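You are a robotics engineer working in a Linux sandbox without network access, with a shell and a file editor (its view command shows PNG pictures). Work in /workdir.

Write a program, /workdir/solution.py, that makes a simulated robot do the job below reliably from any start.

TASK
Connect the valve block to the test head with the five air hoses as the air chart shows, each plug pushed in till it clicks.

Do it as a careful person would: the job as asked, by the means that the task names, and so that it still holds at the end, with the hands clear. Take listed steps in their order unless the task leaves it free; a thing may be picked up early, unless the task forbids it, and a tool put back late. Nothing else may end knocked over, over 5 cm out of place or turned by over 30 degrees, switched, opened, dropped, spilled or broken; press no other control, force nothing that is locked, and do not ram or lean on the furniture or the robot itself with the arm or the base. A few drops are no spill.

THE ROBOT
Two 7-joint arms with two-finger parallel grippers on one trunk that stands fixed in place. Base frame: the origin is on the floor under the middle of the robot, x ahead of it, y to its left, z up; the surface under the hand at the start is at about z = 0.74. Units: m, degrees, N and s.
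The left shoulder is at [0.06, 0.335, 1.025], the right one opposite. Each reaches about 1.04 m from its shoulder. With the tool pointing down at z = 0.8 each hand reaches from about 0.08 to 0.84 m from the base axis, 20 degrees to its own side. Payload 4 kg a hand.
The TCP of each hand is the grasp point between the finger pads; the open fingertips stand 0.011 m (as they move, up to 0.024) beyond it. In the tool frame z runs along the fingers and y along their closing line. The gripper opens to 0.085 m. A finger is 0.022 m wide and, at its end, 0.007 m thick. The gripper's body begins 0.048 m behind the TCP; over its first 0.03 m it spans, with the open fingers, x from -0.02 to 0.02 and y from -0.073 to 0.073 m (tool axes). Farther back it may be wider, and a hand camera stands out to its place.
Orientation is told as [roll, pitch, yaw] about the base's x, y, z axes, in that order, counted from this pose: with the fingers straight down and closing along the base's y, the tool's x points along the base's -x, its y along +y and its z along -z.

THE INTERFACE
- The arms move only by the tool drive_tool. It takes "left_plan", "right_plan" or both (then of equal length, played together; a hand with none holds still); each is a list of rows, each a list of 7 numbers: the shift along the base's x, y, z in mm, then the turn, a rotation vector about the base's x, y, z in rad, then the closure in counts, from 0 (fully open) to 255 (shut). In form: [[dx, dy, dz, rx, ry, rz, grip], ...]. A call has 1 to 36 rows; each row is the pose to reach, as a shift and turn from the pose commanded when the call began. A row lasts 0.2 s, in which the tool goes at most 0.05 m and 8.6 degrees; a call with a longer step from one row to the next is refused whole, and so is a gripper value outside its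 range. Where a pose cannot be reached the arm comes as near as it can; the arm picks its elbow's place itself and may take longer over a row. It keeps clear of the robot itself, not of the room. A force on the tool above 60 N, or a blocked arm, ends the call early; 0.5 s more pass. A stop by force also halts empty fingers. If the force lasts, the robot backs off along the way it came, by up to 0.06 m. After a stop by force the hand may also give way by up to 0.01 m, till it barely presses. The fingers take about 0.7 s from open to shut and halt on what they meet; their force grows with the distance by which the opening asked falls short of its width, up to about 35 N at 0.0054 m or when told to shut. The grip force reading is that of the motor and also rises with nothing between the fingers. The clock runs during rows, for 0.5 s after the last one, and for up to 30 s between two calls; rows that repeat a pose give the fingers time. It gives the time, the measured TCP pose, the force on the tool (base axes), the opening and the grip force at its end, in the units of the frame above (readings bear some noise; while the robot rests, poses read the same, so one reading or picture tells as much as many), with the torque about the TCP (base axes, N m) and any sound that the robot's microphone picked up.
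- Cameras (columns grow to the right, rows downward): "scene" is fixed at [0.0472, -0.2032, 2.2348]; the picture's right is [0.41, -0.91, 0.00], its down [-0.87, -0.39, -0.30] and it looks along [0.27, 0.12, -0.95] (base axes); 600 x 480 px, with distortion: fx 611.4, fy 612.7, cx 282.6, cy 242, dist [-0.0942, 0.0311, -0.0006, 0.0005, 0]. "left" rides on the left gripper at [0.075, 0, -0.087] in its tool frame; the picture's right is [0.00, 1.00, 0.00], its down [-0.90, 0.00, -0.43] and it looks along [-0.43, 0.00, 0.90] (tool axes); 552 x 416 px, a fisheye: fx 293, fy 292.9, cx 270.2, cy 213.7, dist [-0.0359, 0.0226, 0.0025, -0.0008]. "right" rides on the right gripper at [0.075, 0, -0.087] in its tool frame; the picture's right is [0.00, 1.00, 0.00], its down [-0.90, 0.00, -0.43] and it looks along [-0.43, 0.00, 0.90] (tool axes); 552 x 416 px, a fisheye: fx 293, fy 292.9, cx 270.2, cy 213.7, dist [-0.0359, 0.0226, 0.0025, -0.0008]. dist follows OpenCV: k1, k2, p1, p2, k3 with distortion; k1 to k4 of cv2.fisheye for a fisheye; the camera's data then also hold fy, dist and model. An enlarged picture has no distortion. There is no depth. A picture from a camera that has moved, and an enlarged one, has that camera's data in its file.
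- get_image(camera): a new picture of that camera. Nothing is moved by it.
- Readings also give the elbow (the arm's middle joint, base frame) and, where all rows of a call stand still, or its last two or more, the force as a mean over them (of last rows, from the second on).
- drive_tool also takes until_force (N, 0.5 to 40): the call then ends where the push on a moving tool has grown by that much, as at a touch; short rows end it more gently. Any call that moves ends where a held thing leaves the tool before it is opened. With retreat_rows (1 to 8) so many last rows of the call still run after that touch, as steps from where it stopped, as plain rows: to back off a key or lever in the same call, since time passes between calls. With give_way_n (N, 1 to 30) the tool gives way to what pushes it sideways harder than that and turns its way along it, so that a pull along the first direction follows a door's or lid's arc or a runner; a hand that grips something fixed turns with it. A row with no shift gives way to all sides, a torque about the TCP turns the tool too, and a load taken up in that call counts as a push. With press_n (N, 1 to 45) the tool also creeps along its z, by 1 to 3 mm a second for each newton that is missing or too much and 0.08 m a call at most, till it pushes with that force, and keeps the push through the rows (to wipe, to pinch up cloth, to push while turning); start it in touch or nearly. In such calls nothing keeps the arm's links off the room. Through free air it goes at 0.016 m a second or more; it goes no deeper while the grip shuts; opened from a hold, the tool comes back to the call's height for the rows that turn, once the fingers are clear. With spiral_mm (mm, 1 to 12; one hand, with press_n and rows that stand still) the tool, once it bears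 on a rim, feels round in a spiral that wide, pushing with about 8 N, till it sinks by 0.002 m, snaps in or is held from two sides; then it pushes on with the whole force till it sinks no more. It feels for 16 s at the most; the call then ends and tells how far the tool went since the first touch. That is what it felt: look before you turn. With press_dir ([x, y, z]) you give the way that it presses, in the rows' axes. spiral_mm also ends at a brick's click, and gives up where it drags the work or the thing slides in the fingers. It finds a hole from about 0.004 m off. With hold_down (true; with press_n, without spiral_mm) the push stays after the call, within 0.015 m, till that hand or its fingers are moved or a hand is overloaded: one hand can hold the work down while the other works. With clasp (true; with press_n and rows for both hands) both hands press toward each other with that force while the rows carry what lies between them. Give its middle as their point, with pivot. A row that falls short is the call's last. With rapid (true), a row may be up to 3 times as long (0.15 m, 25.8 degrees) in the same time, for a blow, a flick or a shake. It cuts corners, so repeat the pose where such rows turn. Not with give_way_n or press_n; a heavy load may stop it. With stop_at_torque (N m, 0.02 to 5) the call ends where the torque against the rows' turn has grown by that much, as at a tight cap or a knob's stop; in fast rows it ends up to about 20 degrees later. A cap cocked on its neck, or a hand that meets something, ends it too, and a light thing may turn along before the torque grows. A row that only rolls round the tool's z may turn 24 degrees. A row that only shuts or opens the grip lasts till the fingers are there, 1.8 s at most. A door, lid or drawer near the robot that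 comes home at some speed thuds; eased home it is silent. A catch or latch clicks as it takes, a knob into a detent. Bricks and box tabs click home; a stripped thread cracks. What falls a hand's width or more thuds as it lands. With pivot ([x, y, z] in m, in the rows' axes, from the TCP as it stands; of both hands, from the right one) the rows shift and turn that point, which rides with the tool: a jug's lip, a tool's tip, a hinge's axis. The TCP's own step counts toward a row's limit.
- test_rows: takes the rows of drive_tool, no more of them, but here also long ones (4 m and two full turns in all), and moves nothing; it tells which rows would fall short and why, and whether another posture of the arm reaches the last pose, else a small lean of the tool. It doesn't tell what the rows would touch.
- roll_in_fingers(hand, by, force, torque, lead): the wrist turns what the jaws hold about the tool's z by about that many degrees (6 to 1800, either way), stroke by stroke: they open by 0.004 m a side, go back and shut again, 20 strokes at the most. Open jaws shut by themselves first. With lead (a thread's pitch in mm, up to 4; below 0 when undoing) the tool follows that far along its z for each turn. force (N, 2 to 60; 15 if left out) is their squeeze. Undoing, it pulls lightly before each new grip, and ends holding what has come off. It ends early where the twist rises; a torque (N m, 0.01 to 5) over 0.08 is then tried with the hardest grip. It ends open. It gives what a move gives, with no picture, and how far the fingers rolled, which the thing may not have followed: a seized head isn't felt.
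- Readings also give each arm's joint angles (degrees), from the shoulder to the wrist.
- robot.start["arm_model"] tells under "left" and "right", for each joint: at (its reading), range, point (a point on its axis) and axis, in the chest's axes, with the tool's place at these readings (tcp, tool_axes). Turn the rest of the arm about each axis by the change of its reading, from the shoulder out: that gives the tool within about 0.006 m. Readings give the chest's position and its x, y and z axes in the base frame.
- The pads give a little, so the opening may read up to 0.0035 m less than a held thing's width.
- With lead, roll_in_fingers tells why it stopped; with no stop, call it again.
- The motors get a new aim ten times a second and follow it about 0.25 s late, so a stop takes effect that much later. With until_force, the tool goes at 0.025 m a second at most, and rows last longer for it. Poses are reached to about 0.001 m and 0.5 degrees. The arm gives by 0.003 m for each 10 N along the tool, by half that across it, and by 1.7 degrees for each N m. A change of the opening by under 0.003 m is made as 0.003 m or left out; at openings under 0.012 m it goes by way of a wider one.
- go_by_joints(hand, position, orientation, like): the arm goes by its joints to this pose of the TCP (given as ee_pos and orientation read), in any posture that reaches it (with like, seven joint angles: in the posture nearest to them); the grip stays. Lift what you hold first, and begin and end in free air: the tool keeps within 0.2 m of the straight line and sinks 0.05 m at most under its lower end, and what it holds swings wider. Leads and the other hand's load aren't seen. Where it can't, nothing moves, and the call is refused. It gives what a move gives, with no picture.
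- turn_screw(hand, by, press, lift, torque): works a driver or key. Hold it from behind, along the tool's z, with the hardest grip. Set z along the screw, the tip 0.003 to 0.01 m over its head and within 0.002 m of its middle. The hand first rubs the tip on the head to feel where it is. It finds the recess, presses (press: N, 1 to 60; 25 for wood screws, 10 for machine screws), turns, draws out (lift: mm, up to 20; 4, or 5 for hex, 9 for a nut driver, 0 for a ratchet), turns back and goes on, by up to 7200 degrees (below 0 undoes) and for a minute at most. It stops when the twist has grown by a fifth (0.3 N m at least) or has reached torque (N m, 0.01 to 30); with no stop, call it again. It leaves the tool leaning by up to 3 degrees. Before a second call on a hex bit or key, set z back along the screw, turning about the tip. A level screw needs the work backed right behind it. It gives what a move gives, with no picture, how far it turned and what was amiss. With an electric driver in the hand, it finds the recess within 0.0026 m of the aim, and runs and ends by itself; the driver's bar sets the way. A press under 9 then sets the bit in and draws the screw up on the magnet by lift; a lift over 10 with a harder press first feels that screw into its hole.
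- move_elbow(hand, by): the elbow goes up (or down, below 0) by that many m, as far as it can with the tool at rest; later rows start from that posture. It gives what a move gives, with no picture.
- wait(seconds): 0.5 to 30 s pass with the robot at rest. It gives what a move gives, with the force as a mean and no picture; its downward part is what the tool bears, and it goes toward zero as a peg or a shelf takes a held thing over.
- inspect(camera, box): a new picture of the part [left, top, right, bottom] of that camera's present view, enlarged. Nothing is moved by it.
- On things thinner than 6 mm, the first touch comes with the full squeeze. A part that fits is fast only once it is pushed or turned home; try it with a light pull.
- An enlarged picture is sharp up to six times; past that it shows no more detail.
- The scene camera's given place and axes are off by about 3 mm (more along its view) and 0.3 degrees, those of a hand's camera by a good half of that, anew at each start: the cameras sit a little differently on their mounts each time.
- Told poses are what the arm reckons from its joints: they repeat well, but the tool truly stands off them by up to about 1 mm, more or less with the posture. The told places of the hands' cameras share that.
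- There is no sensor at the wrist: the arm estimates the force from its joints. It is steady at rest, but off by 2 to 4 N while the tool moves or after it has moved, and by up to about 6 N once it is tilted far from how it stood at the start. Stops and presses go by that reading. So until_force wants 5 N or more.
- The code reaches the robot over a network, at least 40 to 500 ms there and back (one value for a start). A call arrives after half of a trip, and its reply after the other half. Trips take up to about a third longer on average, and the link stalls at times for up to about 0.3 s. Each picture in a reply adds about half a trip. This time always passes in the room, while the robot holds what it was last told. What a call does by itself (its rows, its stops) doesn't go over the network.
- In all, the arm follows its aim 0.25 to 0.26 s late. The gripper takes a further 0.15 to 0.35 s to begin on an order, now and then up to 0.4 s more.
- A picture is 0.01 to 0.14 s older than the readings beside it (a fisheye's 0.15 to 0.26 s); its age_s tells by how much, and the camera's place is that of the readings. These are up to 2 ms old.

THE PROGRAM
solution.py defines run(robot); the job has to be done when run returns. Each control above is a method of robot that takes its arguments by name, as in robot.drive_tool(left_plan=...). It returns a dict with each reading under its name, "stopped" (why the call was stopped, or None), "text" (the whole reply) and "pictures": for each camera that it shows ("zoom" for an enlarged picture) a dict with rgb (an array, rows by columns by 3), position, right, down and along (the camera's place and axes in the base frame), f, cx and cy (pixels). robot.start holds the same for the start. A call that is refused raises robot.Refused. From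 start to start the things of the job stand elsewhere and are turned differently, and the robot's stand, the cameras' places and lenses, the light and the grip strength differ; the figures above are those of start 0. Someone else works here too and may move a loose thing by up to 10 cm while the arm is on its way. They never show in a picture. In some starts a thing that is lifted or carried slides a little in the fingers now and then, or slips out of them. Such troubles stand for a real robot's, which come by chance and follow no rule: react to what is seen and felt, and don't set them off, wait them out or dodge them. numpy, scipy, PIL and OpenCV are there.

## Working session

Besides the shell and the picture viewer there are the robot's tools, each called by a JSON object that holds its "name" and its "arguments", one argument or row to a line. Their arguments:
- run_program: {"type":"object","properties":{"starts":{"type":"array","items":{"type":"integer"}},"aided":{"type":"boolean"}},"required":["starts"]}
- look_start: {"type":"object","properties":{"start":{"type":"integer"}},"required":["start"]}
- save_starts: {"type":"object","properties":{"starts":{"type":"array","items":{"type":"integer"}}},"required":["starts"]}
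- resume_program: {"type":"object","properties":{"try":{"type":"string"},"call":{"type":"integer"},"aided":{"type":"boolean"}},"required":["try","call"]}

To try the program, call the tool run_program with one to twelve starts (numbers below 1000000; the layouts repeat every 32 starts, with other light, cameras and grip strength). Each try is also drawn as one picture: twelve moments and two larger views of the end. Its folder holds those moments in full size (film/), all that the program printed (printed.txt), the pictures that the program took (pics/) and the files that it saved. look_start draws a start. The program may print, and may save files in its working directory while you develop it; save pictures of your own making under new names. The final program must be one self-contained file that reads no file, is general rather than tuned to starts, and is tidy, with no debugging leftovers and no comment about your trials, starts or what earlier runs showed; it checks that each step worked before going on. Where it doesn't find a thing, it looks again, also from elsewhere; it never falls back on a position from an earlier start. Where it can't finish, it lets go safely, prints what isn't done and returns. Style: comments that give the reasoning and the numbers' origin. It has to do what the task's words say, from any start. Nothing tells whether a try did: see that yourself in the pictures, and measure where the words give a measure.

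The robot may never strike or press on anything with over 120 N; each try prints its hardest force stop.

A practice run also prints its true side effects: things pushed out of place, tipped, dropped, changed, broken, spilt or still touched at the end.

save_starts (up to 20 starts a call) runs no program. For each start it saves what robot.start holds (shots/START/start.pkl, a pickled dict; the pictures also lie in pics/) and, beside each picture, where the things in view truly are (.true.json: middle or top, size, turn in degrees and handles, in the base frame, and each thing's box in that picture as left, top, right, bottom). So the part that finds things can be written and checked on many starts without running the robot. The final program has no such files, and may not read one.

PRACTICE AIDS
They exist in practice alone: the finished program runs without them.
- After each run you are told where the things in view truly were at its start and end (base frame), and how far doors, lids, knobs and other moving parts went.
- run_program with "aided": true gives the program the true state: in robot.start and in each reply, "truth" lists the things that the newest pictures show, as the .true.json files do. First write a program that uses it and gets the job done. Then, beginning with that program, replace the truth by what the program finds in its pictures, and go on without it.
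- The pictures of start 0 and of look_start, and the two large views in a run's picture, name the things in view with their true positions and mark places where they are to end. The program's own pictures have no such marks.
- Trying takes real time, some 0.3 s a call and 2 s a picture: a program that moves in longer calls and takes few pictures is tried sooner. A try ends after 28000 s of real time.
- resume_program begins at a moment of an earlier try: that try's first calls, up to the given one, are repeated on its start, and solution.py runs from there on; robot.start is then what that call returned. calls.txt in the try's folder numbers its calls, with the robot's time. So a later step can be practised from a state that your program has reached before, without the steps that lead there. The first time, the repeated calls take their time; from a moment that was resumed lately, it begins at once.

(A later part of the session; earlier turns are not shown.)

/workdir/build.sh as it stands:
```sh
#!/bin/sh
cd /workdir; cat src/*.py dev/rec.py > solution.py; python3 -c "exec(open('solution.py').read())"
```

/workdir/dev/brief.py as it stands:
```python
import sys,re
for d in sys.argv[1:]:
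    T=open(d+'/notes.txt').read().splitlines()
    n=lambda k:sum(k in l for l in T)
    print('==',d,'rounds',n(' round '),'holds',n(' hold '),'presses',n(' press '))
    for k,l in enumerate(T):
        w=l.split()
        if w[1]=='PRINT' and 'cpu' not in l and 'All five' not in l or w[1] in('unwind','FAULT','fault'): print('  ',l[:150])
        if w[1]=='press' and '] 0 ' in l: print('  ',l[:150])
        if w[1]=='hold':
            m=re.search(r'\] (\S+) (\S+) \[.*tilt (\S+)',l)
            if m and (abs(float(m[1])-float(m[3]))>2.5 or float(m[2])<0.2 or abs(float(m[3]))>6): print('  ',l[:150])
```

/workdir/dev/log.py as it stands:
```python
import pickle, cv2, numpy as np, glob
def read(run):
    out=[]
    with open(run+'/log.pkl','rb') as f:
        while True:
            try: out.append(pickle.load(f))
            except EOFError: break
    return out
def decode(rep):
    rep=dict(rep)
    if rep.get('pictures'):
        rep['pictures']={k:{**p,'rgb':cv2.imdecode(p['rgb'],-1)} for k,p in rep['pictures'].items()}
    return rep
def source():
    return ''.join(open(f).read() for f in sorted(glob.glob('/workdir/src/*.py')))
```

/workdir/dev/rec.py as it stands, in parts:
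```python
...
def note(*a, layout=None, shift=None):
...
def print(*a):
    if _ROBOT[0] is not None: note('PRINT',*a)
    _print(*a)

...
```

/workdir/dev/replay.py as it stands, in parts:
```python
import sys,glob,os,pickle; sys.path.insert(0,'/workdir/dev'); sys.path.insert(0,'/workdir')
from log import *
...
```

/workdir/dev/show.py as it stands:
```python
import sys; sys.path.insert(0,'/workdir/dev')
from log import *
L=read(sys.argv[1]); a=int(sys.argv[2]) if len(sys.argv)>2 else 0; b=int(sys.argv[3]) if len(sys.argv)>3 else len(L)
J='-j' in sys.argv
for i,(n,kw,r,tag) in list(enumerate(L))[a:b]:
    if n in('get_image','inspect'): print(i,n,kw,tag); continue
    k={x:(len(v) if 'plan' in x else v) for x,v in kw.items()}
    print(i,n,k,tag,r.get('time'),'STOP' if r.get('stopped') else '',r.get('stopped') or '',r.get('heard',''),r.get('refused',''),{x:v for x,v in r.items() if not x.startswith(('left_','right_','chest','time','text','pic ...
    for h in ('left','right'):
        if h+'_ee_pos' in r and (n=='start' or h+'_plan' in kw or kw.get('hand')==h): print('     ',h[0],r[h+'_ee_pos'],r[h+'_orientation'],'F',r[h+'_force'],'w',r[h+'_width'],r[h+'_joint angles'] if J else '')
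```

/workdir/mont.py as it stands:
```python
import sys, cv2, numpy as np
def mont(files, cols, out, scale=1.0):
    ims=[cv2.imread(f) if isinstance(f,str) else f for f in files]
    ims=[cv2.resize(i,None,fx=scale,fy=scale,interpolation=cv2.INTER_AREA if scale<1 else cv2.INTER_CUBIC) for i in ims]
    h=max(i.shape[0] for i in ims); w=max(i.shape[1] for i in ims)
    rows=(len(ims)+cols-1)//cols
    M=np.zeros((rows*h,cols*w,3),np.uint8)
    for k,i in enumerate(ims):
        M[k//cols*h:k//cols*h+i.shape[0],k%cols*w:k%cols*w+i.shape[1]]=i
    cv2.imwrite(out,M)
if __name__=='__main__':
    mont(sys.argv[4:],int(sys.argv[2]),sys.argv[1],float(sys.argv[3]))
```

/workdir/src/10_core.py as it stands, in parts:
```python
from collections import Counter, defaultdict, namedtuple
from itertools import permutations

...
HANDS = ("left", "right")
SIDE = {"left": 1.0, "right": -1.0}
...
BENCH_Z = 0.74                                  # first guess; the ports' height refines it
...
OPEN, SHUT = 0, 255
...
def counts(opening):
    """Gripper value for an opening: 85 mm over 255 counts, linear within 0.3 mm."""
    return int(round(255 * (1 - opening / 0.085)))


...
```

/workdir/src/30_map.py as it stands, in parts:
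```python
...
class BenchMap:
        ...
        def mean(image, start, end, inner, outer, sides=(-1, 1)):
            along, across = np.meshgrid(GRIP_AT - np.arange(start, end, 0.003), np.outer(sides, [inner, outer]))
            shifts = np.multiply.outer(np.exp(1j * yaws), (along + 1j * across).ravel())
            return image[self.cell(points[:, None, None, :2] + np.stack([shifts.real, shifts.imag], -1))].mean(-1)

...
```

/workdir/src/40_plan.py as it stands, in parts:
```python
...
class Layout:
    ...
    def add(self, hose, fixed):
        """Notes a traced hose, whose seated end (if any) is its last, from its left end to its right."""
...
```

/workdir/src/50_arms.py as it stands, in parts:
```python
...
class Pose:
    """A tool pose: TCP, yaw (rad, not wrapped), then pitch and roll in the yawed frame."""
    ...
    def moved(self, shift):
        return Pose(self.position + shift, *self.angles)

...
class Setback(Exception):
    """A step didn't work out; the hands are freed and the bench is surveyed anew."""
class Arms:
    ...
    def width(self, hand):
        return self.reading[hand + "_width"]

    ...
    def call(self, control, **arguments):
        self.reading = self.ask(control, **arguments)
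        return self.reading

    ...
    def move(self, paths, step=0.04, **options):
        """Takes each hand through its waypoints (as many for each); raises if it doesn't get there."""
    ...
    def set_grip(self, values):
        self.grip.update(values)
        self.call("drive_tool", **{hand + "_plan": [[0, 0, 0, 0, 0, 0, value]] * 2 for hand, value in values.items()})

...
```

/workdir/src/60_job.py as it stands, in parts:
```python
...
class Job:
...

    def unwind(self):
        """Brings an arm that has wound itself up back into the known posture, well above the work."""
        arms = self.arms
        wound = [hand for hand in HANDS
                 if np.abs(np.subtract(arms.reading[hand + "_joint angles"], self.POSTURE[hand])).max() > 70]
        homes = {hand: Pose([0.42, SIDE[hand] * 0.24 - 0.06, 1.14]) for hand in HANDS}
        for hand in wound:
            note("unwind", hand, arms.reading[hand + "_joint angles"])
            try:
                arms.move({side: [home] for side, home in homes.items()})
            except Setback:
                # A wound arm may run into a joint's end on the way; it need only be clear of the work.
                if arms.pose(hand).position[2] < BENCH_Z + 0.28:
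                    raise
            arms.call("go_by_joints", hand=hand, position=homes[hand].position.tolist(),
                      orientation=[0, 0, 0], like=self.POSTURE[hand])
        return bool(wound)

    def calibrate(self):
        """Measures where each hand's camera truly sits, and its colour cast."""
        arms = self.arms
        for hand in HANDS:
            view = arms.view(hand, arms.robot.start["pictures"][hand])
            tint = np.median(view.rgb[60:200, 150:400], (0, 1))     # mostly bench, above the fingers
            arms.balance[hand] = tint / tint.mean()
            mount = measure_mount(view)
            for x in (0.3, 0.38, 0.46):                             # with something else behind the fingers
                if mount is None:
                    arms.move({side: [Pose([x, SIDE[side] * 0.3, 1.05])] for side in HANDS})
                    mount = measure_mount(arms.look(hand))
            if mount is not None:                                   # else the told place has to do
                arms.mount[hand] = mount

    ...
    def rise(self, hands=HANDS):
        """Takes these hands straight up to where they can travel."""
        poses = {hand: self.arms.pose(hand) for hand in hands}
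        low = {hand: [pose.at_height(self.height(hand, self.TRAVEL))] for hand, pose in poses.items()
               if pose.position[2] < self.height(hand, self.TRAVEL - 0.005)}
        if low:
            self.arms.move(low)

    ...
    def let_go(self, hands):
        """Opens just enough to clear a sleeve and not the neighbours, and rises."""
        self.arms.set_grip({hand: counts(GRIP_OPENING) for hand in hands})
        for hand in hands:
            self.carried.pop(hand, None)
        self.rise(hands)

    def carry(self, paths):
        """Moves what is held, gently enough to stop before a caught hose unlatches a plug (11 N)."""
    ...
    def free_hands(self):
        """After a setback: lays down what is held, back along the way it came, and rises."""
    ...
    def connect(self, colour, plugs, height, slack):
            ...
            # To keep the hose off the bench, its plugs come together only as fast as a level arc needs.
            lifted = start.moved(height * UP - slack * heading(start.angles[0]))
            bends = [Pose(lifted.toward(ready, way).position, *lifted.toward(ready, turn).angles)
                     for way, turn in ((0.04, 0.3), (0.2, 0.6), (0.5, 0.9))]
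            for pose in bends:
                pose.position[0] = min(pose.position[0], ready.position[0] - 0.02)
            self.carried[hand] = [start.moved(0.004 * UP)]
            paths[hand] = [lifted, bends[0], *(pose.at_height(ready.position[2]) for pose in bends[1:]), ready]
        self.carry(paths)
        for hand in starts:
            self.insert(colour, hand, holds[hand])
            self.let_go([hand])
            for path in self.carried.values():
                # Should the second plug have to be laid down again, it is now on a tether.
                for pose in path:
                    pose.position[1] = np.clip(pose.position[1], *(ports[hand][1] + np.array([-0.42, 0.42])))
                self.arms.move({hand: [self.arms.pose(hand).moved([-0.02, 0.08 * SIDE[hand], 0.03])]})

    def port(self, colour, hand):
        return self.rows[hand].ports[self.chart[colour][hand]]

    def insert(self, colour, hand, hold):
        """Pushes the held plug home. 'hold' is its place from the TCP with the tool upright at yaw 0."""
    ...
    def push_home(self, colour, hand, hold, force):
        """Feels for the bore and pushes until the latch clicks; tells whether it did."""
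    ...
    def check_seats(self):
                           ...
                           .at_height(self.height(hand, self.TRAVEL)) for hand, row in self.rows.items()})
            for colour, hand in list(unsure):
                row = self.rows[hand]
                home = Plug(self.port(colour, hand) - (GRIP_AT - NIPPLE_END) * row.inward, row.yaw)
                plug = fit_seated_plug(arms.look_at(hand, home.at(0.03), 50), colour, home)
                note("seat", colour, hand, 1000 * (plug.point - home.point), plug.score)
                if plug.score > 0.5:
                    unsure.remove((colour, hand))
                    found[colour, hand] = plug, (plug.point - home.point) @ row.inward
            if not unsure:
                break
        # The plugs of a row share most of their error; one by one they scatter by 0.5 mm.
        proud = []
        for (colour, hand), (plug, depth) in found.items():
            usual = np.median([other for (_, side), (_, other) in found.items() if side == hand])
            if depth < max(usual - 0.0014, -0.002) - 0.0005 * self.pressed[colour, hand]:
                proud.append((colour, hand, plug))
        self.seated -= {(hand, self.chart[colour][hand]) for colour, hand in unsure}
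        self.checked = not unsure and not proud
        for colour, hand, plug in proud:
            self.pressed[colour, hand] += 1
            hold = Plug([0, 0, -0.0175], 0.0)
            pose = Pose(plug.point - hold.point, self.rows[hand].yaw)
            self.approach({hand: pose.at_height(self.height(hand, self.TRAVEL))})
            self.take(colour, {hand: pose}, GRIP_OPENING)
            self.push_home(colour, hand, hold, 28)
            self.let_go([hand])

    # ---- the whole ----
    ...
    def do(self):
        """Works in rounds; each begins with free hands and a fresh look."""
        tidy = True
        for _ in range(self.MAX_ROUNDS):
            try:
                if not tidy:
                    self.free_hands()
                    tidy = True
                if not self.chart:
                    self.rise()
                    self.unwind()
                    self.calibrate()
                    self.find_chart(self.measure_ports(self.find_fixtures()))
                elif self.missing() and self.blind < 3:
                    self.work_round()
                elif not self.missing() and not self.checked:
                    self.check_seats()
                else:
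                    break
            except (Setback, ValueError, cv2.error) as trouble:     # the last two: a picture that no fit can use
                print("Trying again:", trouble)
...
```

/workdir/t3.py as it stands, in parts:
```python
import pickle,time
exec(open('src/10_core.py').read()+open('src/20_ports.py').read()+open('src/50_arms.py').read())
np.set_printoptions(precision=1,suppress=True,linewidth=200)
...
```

```bash
cd /workdir && ./build.sh; python dev/brief.py runs/042_*
```

```text
== runs/042_start113 rounds 19 holds 11 presses 12
   [32] unwind left [141.9, -17.6, 102.3, 101.7, 17.9, 75.3, 136.2]
   [66] press blue left [11.9 -1.  -3.5] [-0.7 -0.2  0.2] 0 d from two [ 11.   -0.  -17.9] tilt 2 yaw 89.0
   [89] PRINT Trying again: stopped in row 5 (left hand): the held thing left the tool; the commanded pose is now the measured one
   [137] FAULT drop white right
   [140] PRINT Trying again: the white plug slipped out of the right hand
   [191] PRINT Trying again: the right fingers shut on 18.4 mm
   [231] FAULT drop yellow left
   [234] PRINT Trying again: the yellow plug slipped out of the left hand
   [247] PRINT Trying again: stopped in row 4 (left hand): the force on the tool changed by as much as was asked; the commanded pose now lies on the row'
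   [266] PRINT Trying again: the left fingers shut on 0.0 mm
   [316] FAULT gone white right
   [323] FAULT proud blue left
   [324] PRINT Trying again: the left hand fell short of [0.508 0.081 0.89 ]
   [341] unwind right [-169.0, -3.4, -173.1, 104.3, -0.4, 72.4, 175.9]
== runs/042_start114 rounds 13 holds 12 presses 13
   [0] unwind right [116.1, -38.7, 75.7, 95.6, 37.5, 94.4, 139.2]
   [49] press yellow right [9.8 0.3 0.4] [0.9 0.8 0.9] 0  [ 10.5   0.3 -17.6] tilt -2 yaw 96.0
   [140] FAULT drop red left
   [143] PRINT Trying again: the red plug slipped out of the left hand
   [169] FAULT drop red right
   [172] PRINT Trying again: the red plug slipped out of the right hand
   [191] FAULT gone white right
   [198] FAULT proud yellow right
   [204] fault failed stopped in row 5 (right hand): the force on the tool changed by as much as was asked; the commanded pose now lies on the row's line
   [246] PRINT Trying again: the right fingers shut on 0.0 mm
   [256] PRINT Trying again: the right fingers shut on 0.0 mm
== runs/042_start115 rounds 12 holds 8 presses 8
   [72] FAULT drop blue left
   [75] PRINT Trying again: the blue plug slipped out of the left hand
   [81] unwind right [-147.4, -4.2, -150.3, 104.7, -2.5, 71.7, 175.8]
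   [90] unwind left [-75.9, 29.4, -109.3, 110.3, 27.9, 81.3, 139.5]
   [101] PRINT Trying again: the right fingers shut on 0.0 mm
   [105] unwind left [141.1, -19.1, 99.9, 101.5, 19.4, 76.0, 134.5]
   [155] unwind left [141.7, -18.3, 101.7, 101.4, 18.3, 75.8, 136.1]
   [199] FAULT drop white right
   [202] PRINT Trying again: the white plug slipped out of the right hand
   [226] unwind left [141.5, -17.7, 101.8, 101.7, 17.9, 75.4, 136.2]
   [246] unwind left [140.9, -19.5, 99.2, 101.6, 19.8, 76.2, 134.0]
   [289] PRINT Trying again: no blue hose is to be seen
   [299] PRINT Trying again: no blue hose is to be seen
   [309] PRINT Trying again: no blue hose is to be seen
   [311] PRINT Not done: the blue hose's left plug, the blue hose's right plug
== runs/042_start139 rounds 17 holds 12 presses 12
   [0] unwind right [49.2, 18.2, 83.9, 89.8, -18.1, 88.3, -145.0]
   [22] PRINT Trying again: stopped in row 5 (right hand): the force on the tool changed by as much as was asked; the commanded pose now lies on the row'
   [95] FAULT drop white left
   [98] PRINT Trying again: the white plug slipped out of the left hand
   [157] FAULT drop green right
   [160] PRINT Trying again: the green plug slipped out of the right hand
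   [217] FAULT gone white left
   [224] FAULT proud green left
   [230] fault failed stopped in row 6 (left hand): the force on the tool changed by as much as was asked; the commanded pose now lies on the row's line,
   [259] PRINT Trying again: the left fingers shut on 18.4 mm
   [282] PRINT Trying again: the left fingers shut on 18.1 mm
   [328] hold green left [  9.1   0.2 -20.2] -9 0.4583716 [  9.2  -0.8 -20.3] tilt -7 yaw 91.0
== runs/042_start99 rounds 12 holds 12 presses 12
   [109] FAULT drop red left
   [112] PRINT Trying again: the red plug slipped out of the left hand
   [136] FAULT drop red right
   [139] PRINT Trying again: the red plug slipped out of the right hand
   [189] hold blue right [  9.6   0.3 -18.3] 5.63 0.40314978 [ 10.    0.7 -19.1] tilt 8 yaw 90.0
   [193] FAULT gone green left
   [200] FAULT proud red left
   [206] fault failed stopped in row 5 (left hand): the force on the tool changed by as much as was asked; the commanded pose now lies on the row's line,
```

```bash
cd /workdir && cut -c1-150 runs/042_start115/notes.txt | grep -v " seat \| press \| hold \| lying "; python mont.py view/m.png 3 0.75 $(ls runs/042_start115/map_*.png | head -12)
```

```text
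[17] round yellow [] 2.94 shift white left g0.77 at [0.425 0.089] yaw 98 by [ 0.008 -0.018] turn 4 o17 lift 25 cost 0.00
[28] round yellow [] 1.85 shift red right g0.51 at [ 0.383 -0.367] yaw -103 by [0.065 0.124] turn -28 o17 lift 25 cost 0.00
[39] round yellow [] 2.04 shift white left g0.00 at [0.427 0.113] yaw 92 by [0.02  0.001] turn 4 o17 lift 25 cost 0.10
[63] round blue [] 2 shift white left g0.15 at [0.439 0.035] yaw 93 by [0.02  0.001] turn 4 o17 lift 25 cost 0.10
[72] FAULT drop blue left
[75] PRINT Trying again: the blue plug slipped out of the left hand
[81] unwind right [-147.4, -4.2, -150.3, 104.7, -2.5, 71.7, 175.8]
[90] unwind left [-75.9, 29.4, -109.3, 110.3, 27.9, 81.3, 139.5]
[95] round green [] 6.99 shift blue right g1.62 at [0.411 0.056] yaw 195 by [ 0.031 -0.116] turn -48 o24 lift 25 cost 0.31
[101] PRINT Trying again: the right fingers shut on 0.0 mm
[105] unwind left [141.1, -19.1, 99.9, 101.5, 19.4, 76.0, 134.5]
[116] round green [] 4.32 shift white left g0.14 at [0.414 0.191] yaw 90 by [-0.016 -0.011] turn -4 o24 lift 25 cost 0.10
[146] round None [] 2 shift red right g0.21 at [ 0.427 -0.232] yaw -91 by [-0.04  0.  ] turn -8 o17 lift 25 cost 0.10
[155] unwind left [141.7, -18.3, 101.7, 101.4, 18.3, 75.8, 136.1]
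[166] round None [] 2 shift white left g0.13 at [0.418 0.11 ] yaw 90 by [-0.016 -0.011] turn 4 o17 lift 25 cost 0.10
[183] round white [] 1 shift red right g-0.17 at [ 0.387 -0.229] yaw -103 by [-0.058  0.014] turn -12 o17 lift 25 cost 0.20
[199] FAULT drop white right
[202] PRINT Trying again: the white plug slipped out of the right hand
[213] round white [] 1.07 shift red right g-0.06 at [ 0.383 -0.052] yaw -114 by [0.02  0.004] turn -4 o17 lift 25 cost 0.20
[226] unwind left [141.5, -17.7, 101.8, 101.7, 17.9, 75.4, 136.2]
[237] round None [] 1.07 shift red right g0.17 at [ 0.377 -0.052] yaw -117 by [0.02  0.003] turn -4 o17 lift 25 cost 0.20
[246] unwind left [140.9, -19.5, 99.2, 101.6, 19.8, 76.2, 134.0]
[257] round red [] 0 None
[289] PRINT Trying again: no blue hose is to be seen
[299] PRINT Trying again: no blue hose is to be seen
[309] PRINT Trying again: no blue hose is to be seen
[311] PRINT Not done: the blue hose's left plug, the blue hose's right plug
[311] PRINT cpu 85.9
```

View /workdir/view/m.png

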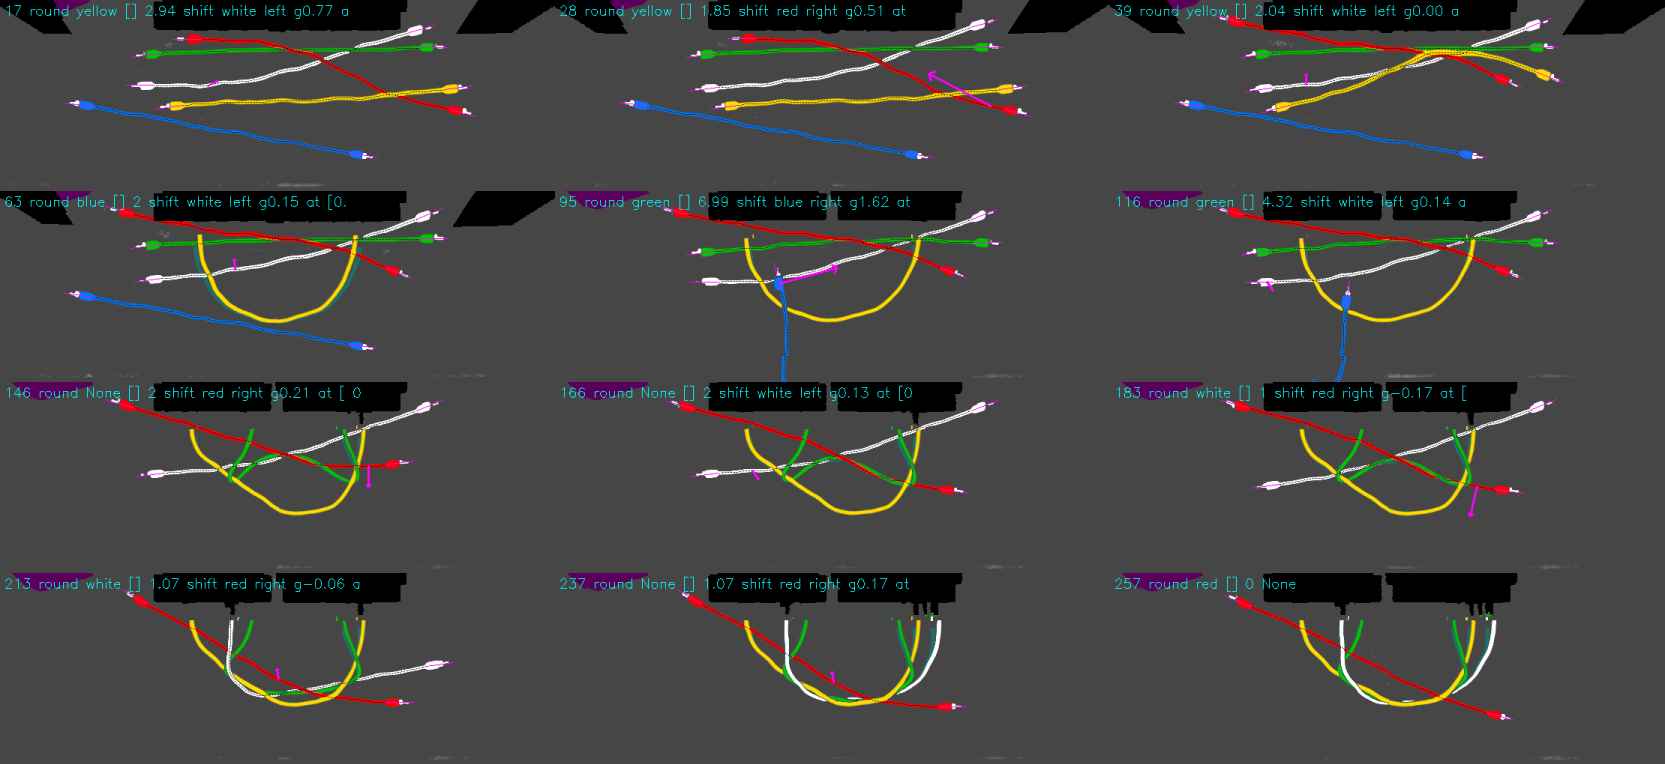

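```bash
cd /workdir && cut -c1-150 runs/042_start113/notes.txt | sed -n '/FAULT gone/,$p' | grep -v " hold \| lying "; python - <<'EOF'
import sys; sys.path.insert(0,'dev')
from log import *
L=read('runs/042_start113'); last=None
for i,(n,kw,r,_) in enumerate(L):
    T=[t['centre'] for t in r.get('truth',[]) if t['name']=='red hose plug' and t['centre'][1]>0.1 and t['centre'][2]>0.785]
    if T and T!=last: print(i,n,T,r.get('heard','')); last=T
EOF
```

```text
[316] FAULT gone white right
[323] FAULT proud blue left
[324] PRINT Trying again: the left hand fell short of [0.508 0.081 0.89 ]
[327] seat red left [-0.3 -0.2  0. ] 0.957
[328] seat red right [0.8 0.3 0.3] 0.923
[329] seat yellow left [1.5 0.1 0.2] 0.934
[330] seat yellow right [1.2 0.5 0.2] 0.912
[331] seat green left [1.3 0.5 0.1] 0.934
[332] seat green right [0.8 0.2 0.3] 0.923
[333] seat blue left [ 0.8 -0.4  0.2] 0.967
[334] seat blue right [0.9 0.1 0.2] 0.924
[335] seat white left [1.  0.5 0. ] 1
[336] seat white right [-1.1  0.7 -0. ] 0.0758
[338] seat white right [ 2.1  0.4 -0. ] 0.0455
[340] seat white right [0. 0. 0.] 0
[341] unwind right [-169.0, -3.4, -173.1, 104.3, -0.4, 72.4, 175.9]
[346] round None [] 1.13 shift white right g1.02 at [ 0.412 -0.23 ] yaw -43 by [-0.015  0.014] turn -4 o17 lift 25 cost 0.10
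[357] round white [] 0 None
[367] press white right [14.4  0.1 -0.4] [-0.1  2.3  0.1] 1 d from two [ 10.3   0.1 -16.7] tilt 2 yaw 90.0
[371] seat red left [-0.1  0.1  0.1] 0.957
[372] seat red right [1.1 0.3 0.3] 0.923
[373] seat yellow left [1.6 0.2 0.2] 0.934
[374] seat yellow right [1.3 0.6 0.2] 0.912
[375] seat green left [1.4 0.6 0.1] 0.934
[376] seat green right [1.  0.3 0.3] 0.923
[377] seat blue left [ 0.9 -0.4  0.2] 0.967
[378] seat blue right [1.  0.2 0.2] 0.935
[379] seat white left [1.1 0.6 0. ] 1
[380] seat white right [ 0.7  0.1 -0.1] 0.576
[381] PRINT All five hoses are connected as the chart shows.
[381] PRINT cpu 66.1
204 drive_tool [[0.463, 0.153, 0.832]] 
205 drive_tool [[0.491, 0.153, 0.817]] 
206 inspect [[0.491, 0.152, 0.817]] 
207 drive_tool [[0.49, 0.153, 0.793]] 
208 drive_tool [[0.52, 0.152, 0.792]] snap
247 drive_tool [[0.519, 0.151, 0.792]] 
249 drive_tool [[0.519, 0.152, 0.792]] 
259 drive_tool [[0.519, 0.151, 0.791]] 
260 drive_tool [[0.519, 0.15, 0.791]] 
266 drive_tool [[0.519, 0.151, 0.791]] 
267 drive_tool [[0.519, 0.15, 0.791]] 
268 drive_tool [[0.519, 0.152, 0.792]] 
276 drive_tool [[0.519, 0.153, 0.792]] 
279 drive_tool [[0.518, 0.153, 0.792]] 
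285 drive_tool [[0.518, 0.152, 0.791]] 
```

```bash
cd /workdir && cat > t36.py <<'EOF'
import sys,re,glob; import numpy as np
D=[];bad=[]
for d in sorted(glob.glob('runs/03[1-6]*')+glob.glob('runs/041*')+glob.glob('runs/042*')):
    T=[l for l in open(d+'/notes.txt').read().splitlines() if ' seat ' in l][-10:]
    if len(T)<10: continue
    for h in ('left','right'):
        v=[(float(re.search(r'seat \S+ \S+ \[\s*(\S+)',l)[1]),l.split()[2]) for l in T if h in l]
        m=np.median([a for a,_ in v])
        for a,c in v: D.append((a-m,c,h,d,a))
D.sort()
print(len(D)); 
for x in D[:14]: print(x)
for c in ('red','yellow','green','blue','white'):
  for h in ('left','right'): v=[x[0] for x in D if x[1]==c and x[2]==h]; print(c,h,np.mean(v).round(2),np.std(v).round(2))
EOF
python t36.py; python dev/show.py runs/042_start113 322 326 -j | cut -c1-200; python dev/show.py runs/042_start113 245 248 | cut -c1-200
```

```text
420
(np.float64(-1.2000000000000002), 'red', 'left', 'runs/042_start113', -0.1)
(np.float64(-1.1), 'white', 'right', 'runs/031_start42', 1.0)
(np.float64(-1.1), 'white', 'right', 'runs/034_start79', -0.1)
(np.float64(-0.9), 'white', 'left', 'runs/036_start103', -0.1)
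(np.float64(-0.9), 'white', 'right', 'runs/032_start45', 0.6)
(np.float64(-0.9), 'white', 'right', 'runs/035_start77', 0.6)
(np.float64(-0.9), 'white', 'right', 'runs/041_start105', 0.9)
(np.float64(-0.9), 'white', 'right', 'runs/041_start108', 0.1)
(np.float64(-0.9), 'white', 'right', 'runs/041_start111', 0.1)
(np.float64(-0.8), 'white', 'right', 'runs/036_start103', 0.5)
(np.float64(-0.8), 'white', 'right', 'runs/036_start98', 0.5)
(np.float64(-0.7999999999999999), 'white', 'right', 'runs/032_start48', 0.4)
(np.float64(-0.7999999999999999), 'white', 'right', 'runs/032_start50', 0.6)
(np.float64(-0.7999999999999999), 'white', 'right', 'runs/034_start83', 0.4)
red left 0.01 0.24
red right 0.08 0.11
yellow left 0.01 0.18
yellow right 0.03 0.14
green left 0.07 0.13
green right -0.04 0.11
blue left 0.02 0.1
blue right 0.04 0.18
white left -0.46 0.17
white right -0.63 0.23
322 drive_tool {'right_plan': 2}  703.8     {"right joints allow a turn about the tool's z of": [360.0, 0.0]}
      r [0.4884, -0.2514, 0.8102] [-0.6, 0.1, -0.3] F [0.7, 0.5, 0.2] w 0.0236 [-168.8, -35.4, -174.7, 106.8, -4.0, 38.1, 175.9]
323 drive_tool {'right_plan': 3}  705.2     {"right joints allow a turn about the tool's z of": [360.0, 0.0]}
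      r [0.4882, -0.2518, 0.8893] [0.1, -0.3, -0.3] F [1.1, 1.8, -2.3] w 0.0236 [-169.8, -27.1, -175.5, 102.5, -2.7, 50.2, 175.2]
324 drive_tool {'left_plan': 13, 'right_plan': 13}  706.1     {'right hand out of reach, approached as far as the arm can': 'row 1 (row 1: joint 3, 7 at its end (1 is at the shoulder); short by 0.023 
      l [0.3737, 0.3679, 1.0305] [-0.1, 0.2, -0.2] F [1.6, -0.5, 1.1] w 0.0244 [-72.0, 31.8, -97.5, 105.2, 31.8, 81.1, 147.9]
      r [0.484, -0.2592, 0.8939] [-0.4, 0.0, -0.5] F [0.9, -1.0, -2.0] w 0.0236 [-169.9, -26.3, -174.9, 102.9, -2.4, 50.9, 175.5]
325 drive_tool {'left_plan': 2, 'right_plan': 2}  707.2     {"left joints allow a turn about the tool's z of": [60.0, -360.0], "right joints allow a turn about the tool's z of": [360.0, 0.0]}
      l [0.3735, 0.3683, 1.0306] [-0.2, 0.1, -0.2] F [1.3, 0.3, 1.6] w 0.0244 [-72.3, 31.9, -97.7, 105.2, 31.8, 81.1, 147.9]
      r [0.4839, -0.2592, 0.8939] [-0.4, 0.0, -0.5] F [0.9, -1.0, -1.7] w 0.0236 [-169.9, -26.3, -174.9, 102.9, -2.4, 50.9, 175.6]
245 drive_tool {'left_plan': 7, 'until_force': 10}  546.3     {"left joints allow a turn about the tool's z of": [150.0, -330.0]}
      l [0.3489, 0.0854, 0.7641] [0.1, 0.0, 47.0] F [0.6, 0.0, 0.7] w 0.0172 
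246 drive_tool {'left_plan': 2}  547.9     {"left joints allow a turn about the tool's z of": [150.0, -330.0]}
      l [0.3491, 0.0857, 0.7641] [0.1, 0.0, 47.0] F [1.4, 1.4, 0.2] w 0.0052 
247 drive_tool {'left_plan': 8, 'until_force': 8}  550.8 STOP stopped in row 4 (left hand): the force on the tool changed by as much as was asked; the commanded pose now lies on the row's line, as far
      l [0.3344, 0.0891, 0.7902] [-0.6, -0.5, 50.7] F [5.3, 0.7, 1.2] w 0.0052 
```

```bash
cd /workdir && cp -r src src_v7 && python - <<'EOF'
def sub(p,a,b):
    s=open(p).read(); assert s.count(a)==1,(p,a,s.count(a)); open(p,'w').write(s.replace(a,b))
p='src/60_job.py'; s=open(p).read()
a=s.index('    def unwind(self):'); b=s.index('    def calibrate')
s=s[:a]+'''    def unwind(self):
        """Brings an arm that has wound itself up back into the known posture, well above the work."""
        arms = self.arms
        # The last joint only follows the tool's yaw.
        wound = [hand for hand in HANDS
                 if abs(np.subtract(arms.reading[hand + "_joint angles"], self.POSTURE[hand])[:6]).max() > 70]
        homes = {hand: [0.42, SIDE[hand] * 0.24 - 0.06, 1.14] for hand in HANDS}
        for hand in wound:
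            note("unwind", hand, arms.reading[hand + "_joint angles"])
            # It may run into a joint's end on the way, less so with the wrist in the middle of its turn.
            for yaw in (0.0, np.pi / 2):
                with suppress(Setback):
                    arms.move({side: [Pose(home, SIDE[side] * yaw)] for side, home in homes.items()})
                if arms.pose(hand).position[2] > BENCH_Z + 0.28:
                    break
            else:
                raise Setback(f"the {hand} arm can't rise clear of the work")
            arms.call("go_by_joints", hand=hand, position=homes[hand], orientation=[0, 0, 0], like=self.POSTURE[hand])
        return bool(wound)

'''+s[b:]
a=s.index('        self.carry(paths)\n        for hand in starts:'); b=s.index('    def port(self')
s=s[:a]+'''        self.plug_in(colour, paths, holds)

    def plug_in(self, colour, paths, holds):
        """Carries the held plugs along these paths and inserts one after the other."""
        arms = self.arms
        while holds:
            hand = next(iter(holds))
            try:
                rest = {side: paths[side][len(self.carried[side]) - 1:] for side in holds}
                if rest[hand]:
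                    self.carry(rest)
                self.insert(colour, hand, holds[hand])
            except Setback as trouble:
                # If one plug is lost once the hose is bent, the other still goes in:
                # laid down, it could spring over the bench's edge.
                kept = [side for side in holds if arms.width(side) > 0.012]
                if len(holds) < 2 or len(kept) != 1 or len(self.carried[kept[0]]) < 3:
                    raise
                print("Going on with one plug:", trouble)
                hand, = holds.keys() - kept
            del holds[hand]
            self.let_go([hand])
            for side in holds:
                # Should the second plug have to be laid down again, it is now on a tether.
                for pose in self.carried[side]:
                    pose.position[1] = np.clip(pose.position[1], *(self.port(colour, hand)[1] + [-0.42, 0.42]))
                arms.move({hand: [arms.pose(hand).moved([-0.02, 0.08 * SIDE[hand], 0.03])]})

'''+s[b:]
open(p,'w').write(s)
sub(p,"*(self.port(colour, hand)[1] + [-0.42, 0.42]))","*np.add(self.port(colour, hand)[1], [-0.42, 0.42]))")
sub(p,'''                    found[colour, hand] = plug, (plug.point - home.point) @ row.inward
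''','''                    # A white sleeve's front edge doesn't show against the steel; it reads 0.5 mm short.
                    found[colour, hand] = plug, (plug.point - home.point) @ row.inward + 0.0005 * (colour == "white")
''')
sub(p,"one by one they scatter by 0.5 mm.","one by one they scatter by 0.2 mm.")
sub(p,"max(usual - 0.0014, -0.002)","max(usual - 0.0008, -0.002)")
sub(p,'''            self.pressed[colour, hand] += 1
            hold = Plug''','''            hold = Plug''')
sub(p,'''            self.push_home(colour, hand, hold, 28)
''','''            self.push_home(colour, hand, hold, 28)
            self.pressed[colour, hand] += 1
''')
sub(p,'''                    self.free_hands()
                    tidy = True
                if not self.chart:
                    self.rise()
                    self.unwind()
                    self.calibrate()
''','''                    self.free_hands()
                    tidy = True
                self.rise()
                self.unwind()
                if not self.chart:
                    self.calibrate()
''')
sub('src/10_core.py','from itertools import','from contextlib import suppress\nfrom itertools import')
EOF
python - <<'EOF'
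# how often would the per-round unwind fire in ordinary runs?
import sys,glob,re; sys.path.insert(0,'/workdir/dev')
from log import *
import numpy as np
P={"left": [5, 20, -32, 80, 10, 82, 143], "right": [-35, 26, -68, 85, 24, 85, 147]}
n=0;f=[]
for d in sorted(glob.glob('/workdir/runs/041*'))[:8]:
    L=read(d)
    for m in glob.glob(d+'/map_*.png'):
        i=int(m[-7:-4])-3
        r=L[i][2]
        if 'left_joint angles' not in r: continue
        n+=1
        for h in P:
            e=abs(np.subtract(r[h+'_joint angles'],P[h])[:6]).max()
            if e>62: f.append((d[-3:],i,h,r[h+'_joint angles']))
print(n); [print(x) for x in f]
EOF
```

```text
49
('106', 25, 'left', [-73.9, 33.6, -88.0, 95.9, 33.6, 83.8, 162.4])
('106', 25, 'right', [17.2, 30.8, -5.7, 95.9, 3.3, 53.5, 31.3])
('111', 88, 'left', [-77.1, 39.1, -106.5, 105.3, 37.2, 88.0, 144.8])
```

```bash
cd /workdir && cat > dev/exp_drop.py <<'EOF'

_DROP=[DROPHAND]
_mh=Job.measure_hold
def measure_hold(self,colour,hand,hold):
    if hand in _DROP:
        _DROP.clear(); note('FAULT drop',colour,hand)
        self.arms.set_grip({hand:counts(0.03)}); self.arms.call('wait',seconds=1); self.arms.set_grip({hand:SHUT})
    return _mh(self,colour,hand,hold)
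Job.measure_hold=measure_hold
Job.MAX_ROUNDS=24
EOF
sed "s/DROPHAND/'left'/" dev/exp_drop.py > /tmp/h.py; python dev/resume.py 042_start115:61 /tmp/h.py
```

```text
{'042_start115:61': [('left', 1), ('right', 3)]}
```

{"name": "resume_program", "arguments": {
  "try": "runs/042_start115",
  "call": 61,
  "aided": true
}}

```text
start 115: the program ran to its end; ended at 684 s after 221 calls; force stops 0; side effects: none; picture: runs/043_start115/film.png
truly, at the start (base frame, m): blue air hose middle [0.336, 0.061, 0.744]; blue hose plug middle [0.387, 0.341, 0.748], turned 170.0 degrees; blue hose plug middle [0.286, -0.22, 0.748], turned -10.0 degrees; red air hose middle [0.461, -0.145, 0.746]; red hose plug middle [0.518, 0.129, 0.748], turned 180.0 degrees; red hose plug middle [0.373, -0.415, 0.748], turned -12.0 degrees; green air hose middle [0.496, -0.074, 0.747]; green hose plug middle [0.486, 0.211, 0.748], turned -174.0 degrees; green hose plug middle [0.5, -0.359, 0.748], turned 0.0 degrees; yellow air hose middle [0.399, -0.121, 0.745]; yellow hose plug middle [0.384, 0.163, 0.748], turned -175.0 degrees; yellow hose plug middle [0.418, -0.405, 0.748], turned 6.0 degrees; white air hose middle [0.463, -0.06, 0.744]; white hose plug middle [0.424, 0.221, 0.748], turned -179.0 degrees; white hose plug middle [0.534, -0.335, 0.748], turned 14.0 degrees; air chart middle [0.726, 0.263, 0.873], turned -72.0 degrees
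truly, at the end (base frame, m): blue air hose middle [0.381, -0.039, 0.772]; blue hose plug middle [0.52, 0.08, 0.792], turned 90.0 degrees; blue hose plug middle [0.52, -0.108, 0.792], turned 91.0 degrees; red air hose middle [0.395, -0.017, 0.771]; red hose plug middle [0.52, 0.152, 0.792], turned 90.0 degrees; red hose plug middle [0.52, -0.144, 0.792], turned 90.0 degrees; green air hose middle [0.395, -0.065, 0.769]; green hose plug middle [0.52, 0.008, 0.792], turned 90.0 degrees; green hose plug middle [0.52, -0.18, 0.792], turned 91.0 degrees; yellow air hose middle [0.396, -0.053, 0.77]; yellow hose plug middle [0.52, 0.116, 0.792], turned 90.0 degrees; yellow hose plug middle [0.52, -0.216, 0.792], turned 90.0 degrees; white air hose middle [0.396, -0.084, 0.767]; white hose plug middle [0.52, 0.044, 0.792], turned 90.0 degrees; white hose plug middle [0.52, -0.252, 0.792], turned 90.0 degrees; air chart middle [0.726, 0.263, 0.873], turned -72.0 degrees
Going on with one plug: the blue plug slipped out of the left hand
All five hoses are connected as the chart shows.
cpu 48.6
```

```bash
cd /workdir && cut -c1-130 runs/043_start115/notes.txt | grep -v " seat \| press \| hold \| lying "; python dev/resume.py 042_start113:323
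```

```text
[5] round blue [] 2 shift white left g0.21 at [0.439 0.035] yaw 93 by [0.02  0.001] turn 4 o17 lift 25 cost 0.00
[16] round blue [] 2 shift white left g0.28 at [0.433 0.149] yaw 103 by [-0.02  -0.004] turn 4 o17 lift 25 cost 0.10
[27] round blue [] 1.24 shift red right g0.03 at [ 0.456 -0.235] yaw -114 by [-0.039 -0.007] turn 0 o17 lift 25 cost 0.00
[36] FAULT drop blue left
[39] PRINT Going on with one plug: the blue plug slipped out of the left hand
[48] unwind right [-140.1, -37.9, -152.1, 86.4, -19.6, 62.2, 173.1]
[53] round green [] 4.2 shift blue left g1.92 at [0.337 0.067] yaw 24 by [-0.032  0.073] turn 16 o17 lift 25 cost 0.00
[64] round blue [] 3.65 shift green right g0.69 at [ 0.501 -0.346] yaw 270 by [-0.01   0.039] turn -8 o24 lift 25 cost 0.00
[72] unwind left [-79.0, 34.5, -102.9, 105.1, 33.8, 84.8, 150.1]
[77] round blue [] 2.53 shift blue left g0.33 at [0.246 0.053] yaw 62 by [ 0.018 -0.009] turn 0 o17 lift 25 cost 0.10
[88] round blue [] 2.53 shift blue left g0.23 at [ 0.247 -0.025] yaw 100 by [0.02  0.004] turn 4 o17 lift 25 cost 0.20
[103] round green [] 2 shift white left g0.15 at [0.405 0.188] yaw 105 by [-0.019 -0.005] turn 4 o24 lift 25 cost 0.20
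[127] round None [] 2 shift red right g0.22 at [ 0.432 -0.28 ] yaw 278 by [-0.059 -0.008] turn 0 o24 lift 25 cost 0.00
[135] unwind left [-84.9, 14.9, -85.4, 105.0, 15.3, 74.3, 175.5]
[140] round None [] 2.07 shift red right g0.29 at [ 0.372 -0.288] yaw 270 by [0.016 0.011] turn 4 o24 lift 25 cost 0.10
[148] unwind left [-84.5, 14.8, -85.0, 105.0, 15.3, 74.3, 175.7]
[153] round red [] 1.01 shift white left g0.13 at [ 0.432 -0.052] yaw 108 by [0.038 0.012] turn 0 o17 lift 25 cost 0.20
[177] round None [] 1 shift white left g0.24 at [ 0.432 -0.049] yaw 109 by [0.038 0.013] turn 0 o17 lift 25 cost 0.20
[188] round white [] 0 None
[221] PRINT All five hoses are connected as the chart shows.
[221] PRINT cpu 48.6
{'042_start113:323': [('left', 0), ('left', 1), ('left', 2), ('left', 3), ('left', 4), ('right', 0), ('right', 1), ('right', 2), ('right', 3)]}
```

{"name": "resume_program", "arguments": {
  "try": "runs/042_start113",
  "call": 323,
  "aided": true
}}

```text
start 113: the program ran to its end; ended at 839 s after 74 calls; force stops 0; side effects: none; picture: runs/044_start113/film.png
truly, at the start (base frame, m): blue air hose middle [0.417, -0.196, 0.749]; blue hose plug middle [0.627, -0.033, 0.748], turned 110.0 degrees; blue hose plug middle [0.342, -0.445, 0.748], turned 8.0 degrees; red air hose middle [0.269, -0.041, 0.744]; red hose plug middle [0.29, 0.243, 0.748], turned 175.0 degrees; red hose plug middle [0.254, -0.326, 0.748], turned -4.0 degrees; green air hose middle [0.33, 0.033, 0.744]; green hose plug middle [0.315, 0.318, 0.748], turned -178.0 degrees; green hose plug middle [0.364, -0.249, 0.748], turned 12.0 degrees; yellow air hose middle [0.418, 0.037, 0.744]; yellow hose plug middle [0.367, 0.317, 0.748], turned -170.0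 degrees; yellow hose plug middle [0.468, -0.244, 0.748], turned 10.0 degrees; white air hose middle [0.483, -0.103, 0.744]; white hose plug middle [0.471, 0.182, 0.748], turned -178.0 degrees; white hose plug middle [0.495, -0.388, 0.748], turned 2.0 degrees
truly, at the end (base frame, m): blue air hose middle [0.383, -0.044, 0.764]; blue hose plug middle [0.52, 0.08, 0.791], turned 91.0 degrees; blue hose plug middle [0.52, -0.108, 0.792], turned 91.0 degrees; red air hose middle [0.396, 0.003, 0.774]; red hose plug middle [0.52, 0.153, 0.792], turned 88.0 degrees; red hose plug middle [0.52, -0.144, 0.792], turned 90.0 degrees; green air hose middle [0.378, -0.087, 0.767]; green hose plug middle [0.52, 0.008, 0.792], turned 90.0 degrees; green hose plug middle [0.52, -0.18, 0.792], turned 90.0 degrees; yellow air hose middle [0.396, -0.038, 0.776]; yellow hose plug middle [0.52, 0.116, 0.792], turned 90.0 degrees; yellow hose plug middle [0.52, -0.216, 0.792], turned 90.0 degrees; white air hose middle [0.393, -0.087, 0.765]; white hose plug middle [0.52, 0.044, 0.792], turned 90.0 degrees; white hose plug middle [0.52, -0.252, 0.792], turned 90.0 degrees
All five hoses are connected as the chart shows.
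cpu 5.9
```

```bash
cd /workdir && ./build.sh; cut -c1-130 runs/044_start113/notes.txt | grep -v " hold \| lying "
```

```text
[2] unwind left [-80.0, 33.4, -102.1, 105.0, 32.5, 83.9, 152.0]
[4] unwind right [-170.5, -20.3, -175.1, 100.0, -1.8, 60.0, 175.7]
[9] round None [] 1.13 shift white right g1.12 at [ 0.388 -0.21 ] yaw -39 by [-0.02   0.003] turn -4 o17 lift 25 cost 0.00
[17] unwind left [-86.6, 14.9, -87.3, 105.5, 15.6, 74.0, 174.9]
[22] round white [] 0 None
[32] press white right [13.9  0.2  0.3] [-0.   2.  -0.1] 1 d from two [ 10.2   0.  -17.1] tilt 1 yaw 90.0
[34] unwind left [-84.1, 15.0, -85.1, 104.9, 15.5, 74.6, 174.7]
[38] seat red left [-0.1 -0.4  0. ] 0.957
[39] seat red right [1.  0.1 0.3] 0.923
[40] seat yellow left [1.6 0.1 0.2] 0.934
[41] seat yellow right [1.3 0.2 0.2] 0.912
[42] seat green left [1.5 0.5 0.1] 0.934
[43] seat green right [ 0.9 -0.   0.3] 0.912
[44] seat blue left [ 0.9 -0.4  0.2] 0.967
[45] seat blue right [ 0.9 -0.1  0.2] 0.913
[46] seat white left [1.1 0.5 0. ] 1
[47] seat white right [ 0.6 -0.4 -0.1] 0.591
[52] press red left [14.1 -0.6  1. ] [0.1 1.  4.3] 0  [ 10.6  -0.2 -19.3] tilt 0 yaw 90.0
[53] press red left [16.6 -0.9 -0.3] [-0.2 -0.1  4.6] 0  [  8.2   0.1 -17.6] tilt 1 yaw 90.0
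[54] press red left [16.3 -0.6  0.4] [-0.1 -3.1  4.4] 0  [  8.3  -0.2 -17.9] tilt 1 yaw 90.0
[55] press red left [16.8 -0.6 -0.9] [0.1 1.9 4.7] 0  [  7.9  -0.1 -17.8] tilt 1 yaw 90.0
[56] press red left [16.8 -0.7 -1.6] [-0.1  5.1  4.6] 0  [  7.9  -0.1 -17.6] tilt 2 yaw 90.0
[57] press red left [16.7 -0.3 -0.9] [2.4 1.5 4.8] 0  [  8.   -0.4 -17.6] tilt 1 yaw 92.0
[58] press red left [16.6 -1.1 -0.7] [-2.7  1.8  4.6] 0  [  8.1   0.1 -18. ] tilt 2 yaw 88.0
[64] seat red left [0.9 0.9 0. ] 0.935
[65] seat red right [1.1 0.1 0.3] 0.912
[66] seat yellow left [1.5 0.2 0.2] 0.934
[67] seat yellow right [1.3 0.3 0.2] 0.901
[68] seat green left [1.4 0.7 0.1] 0.934
[69] seat green right [1.1 0.1 0.3] 0.901
[70] seat blue left [ 0.8 -0.3  0.2] 0.967
[71] seat blue right [1.1 0.  0.2] 0.913
[72] seat white left [1.  0.6 0. ] 1
[73] seat white right [ 0.8 -0.4 -0.1] 0.576
[74] PRINT All five hoses are connected as the chart shows.
[74] PRINT cpu 5.9
```

```bash
cd /workdir && ls && wc -l src/*.py && cat build.sh final.sh
```

```text
base_exp.py
build.sh
dev
exp1.py
exp2.py
final.sh
geo.py
mont.py
pics
runs
shots
solution.py
src
src_v1
src_v2
src_v3
src_v4
src_v5
src_v6
src_v7
start0
t1.py
t10.py
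t11.py
t12.py
t13.py
t14.py
t15.py
t16.py
t17.py
t18.py
t19.py
t2.py
t20.py
t21.py
t22.py
t23.py
t24.py
t25.py
t26.py
t27.py
t28.py
t29.py
t3.py
t30.py
t31.py
t32.py
t33.py
t34.py
t35.py
t36.py
t4.py
t5.py
t6.py
t7.py
t8.py
t9.py
view
     7 src/00_doc.py
   144 src/10_core.py
    81 src/20_ports.py
    99 src/25_chart.py
   236 src/30_map.py
   162 src/35_plug.py
   476 src/40_plan.py
   160 src/50_arms.py
   534 src/60_job.py
  1899 total
#!/bin/sh
cd /workdir; cat src/*.py dev/rec.py > solution.py; python3 -c "exec(open('solution.py').read())"
#!/bin/sh
cat src/*.py | grep -v '^\s*note(' > solution.py
```

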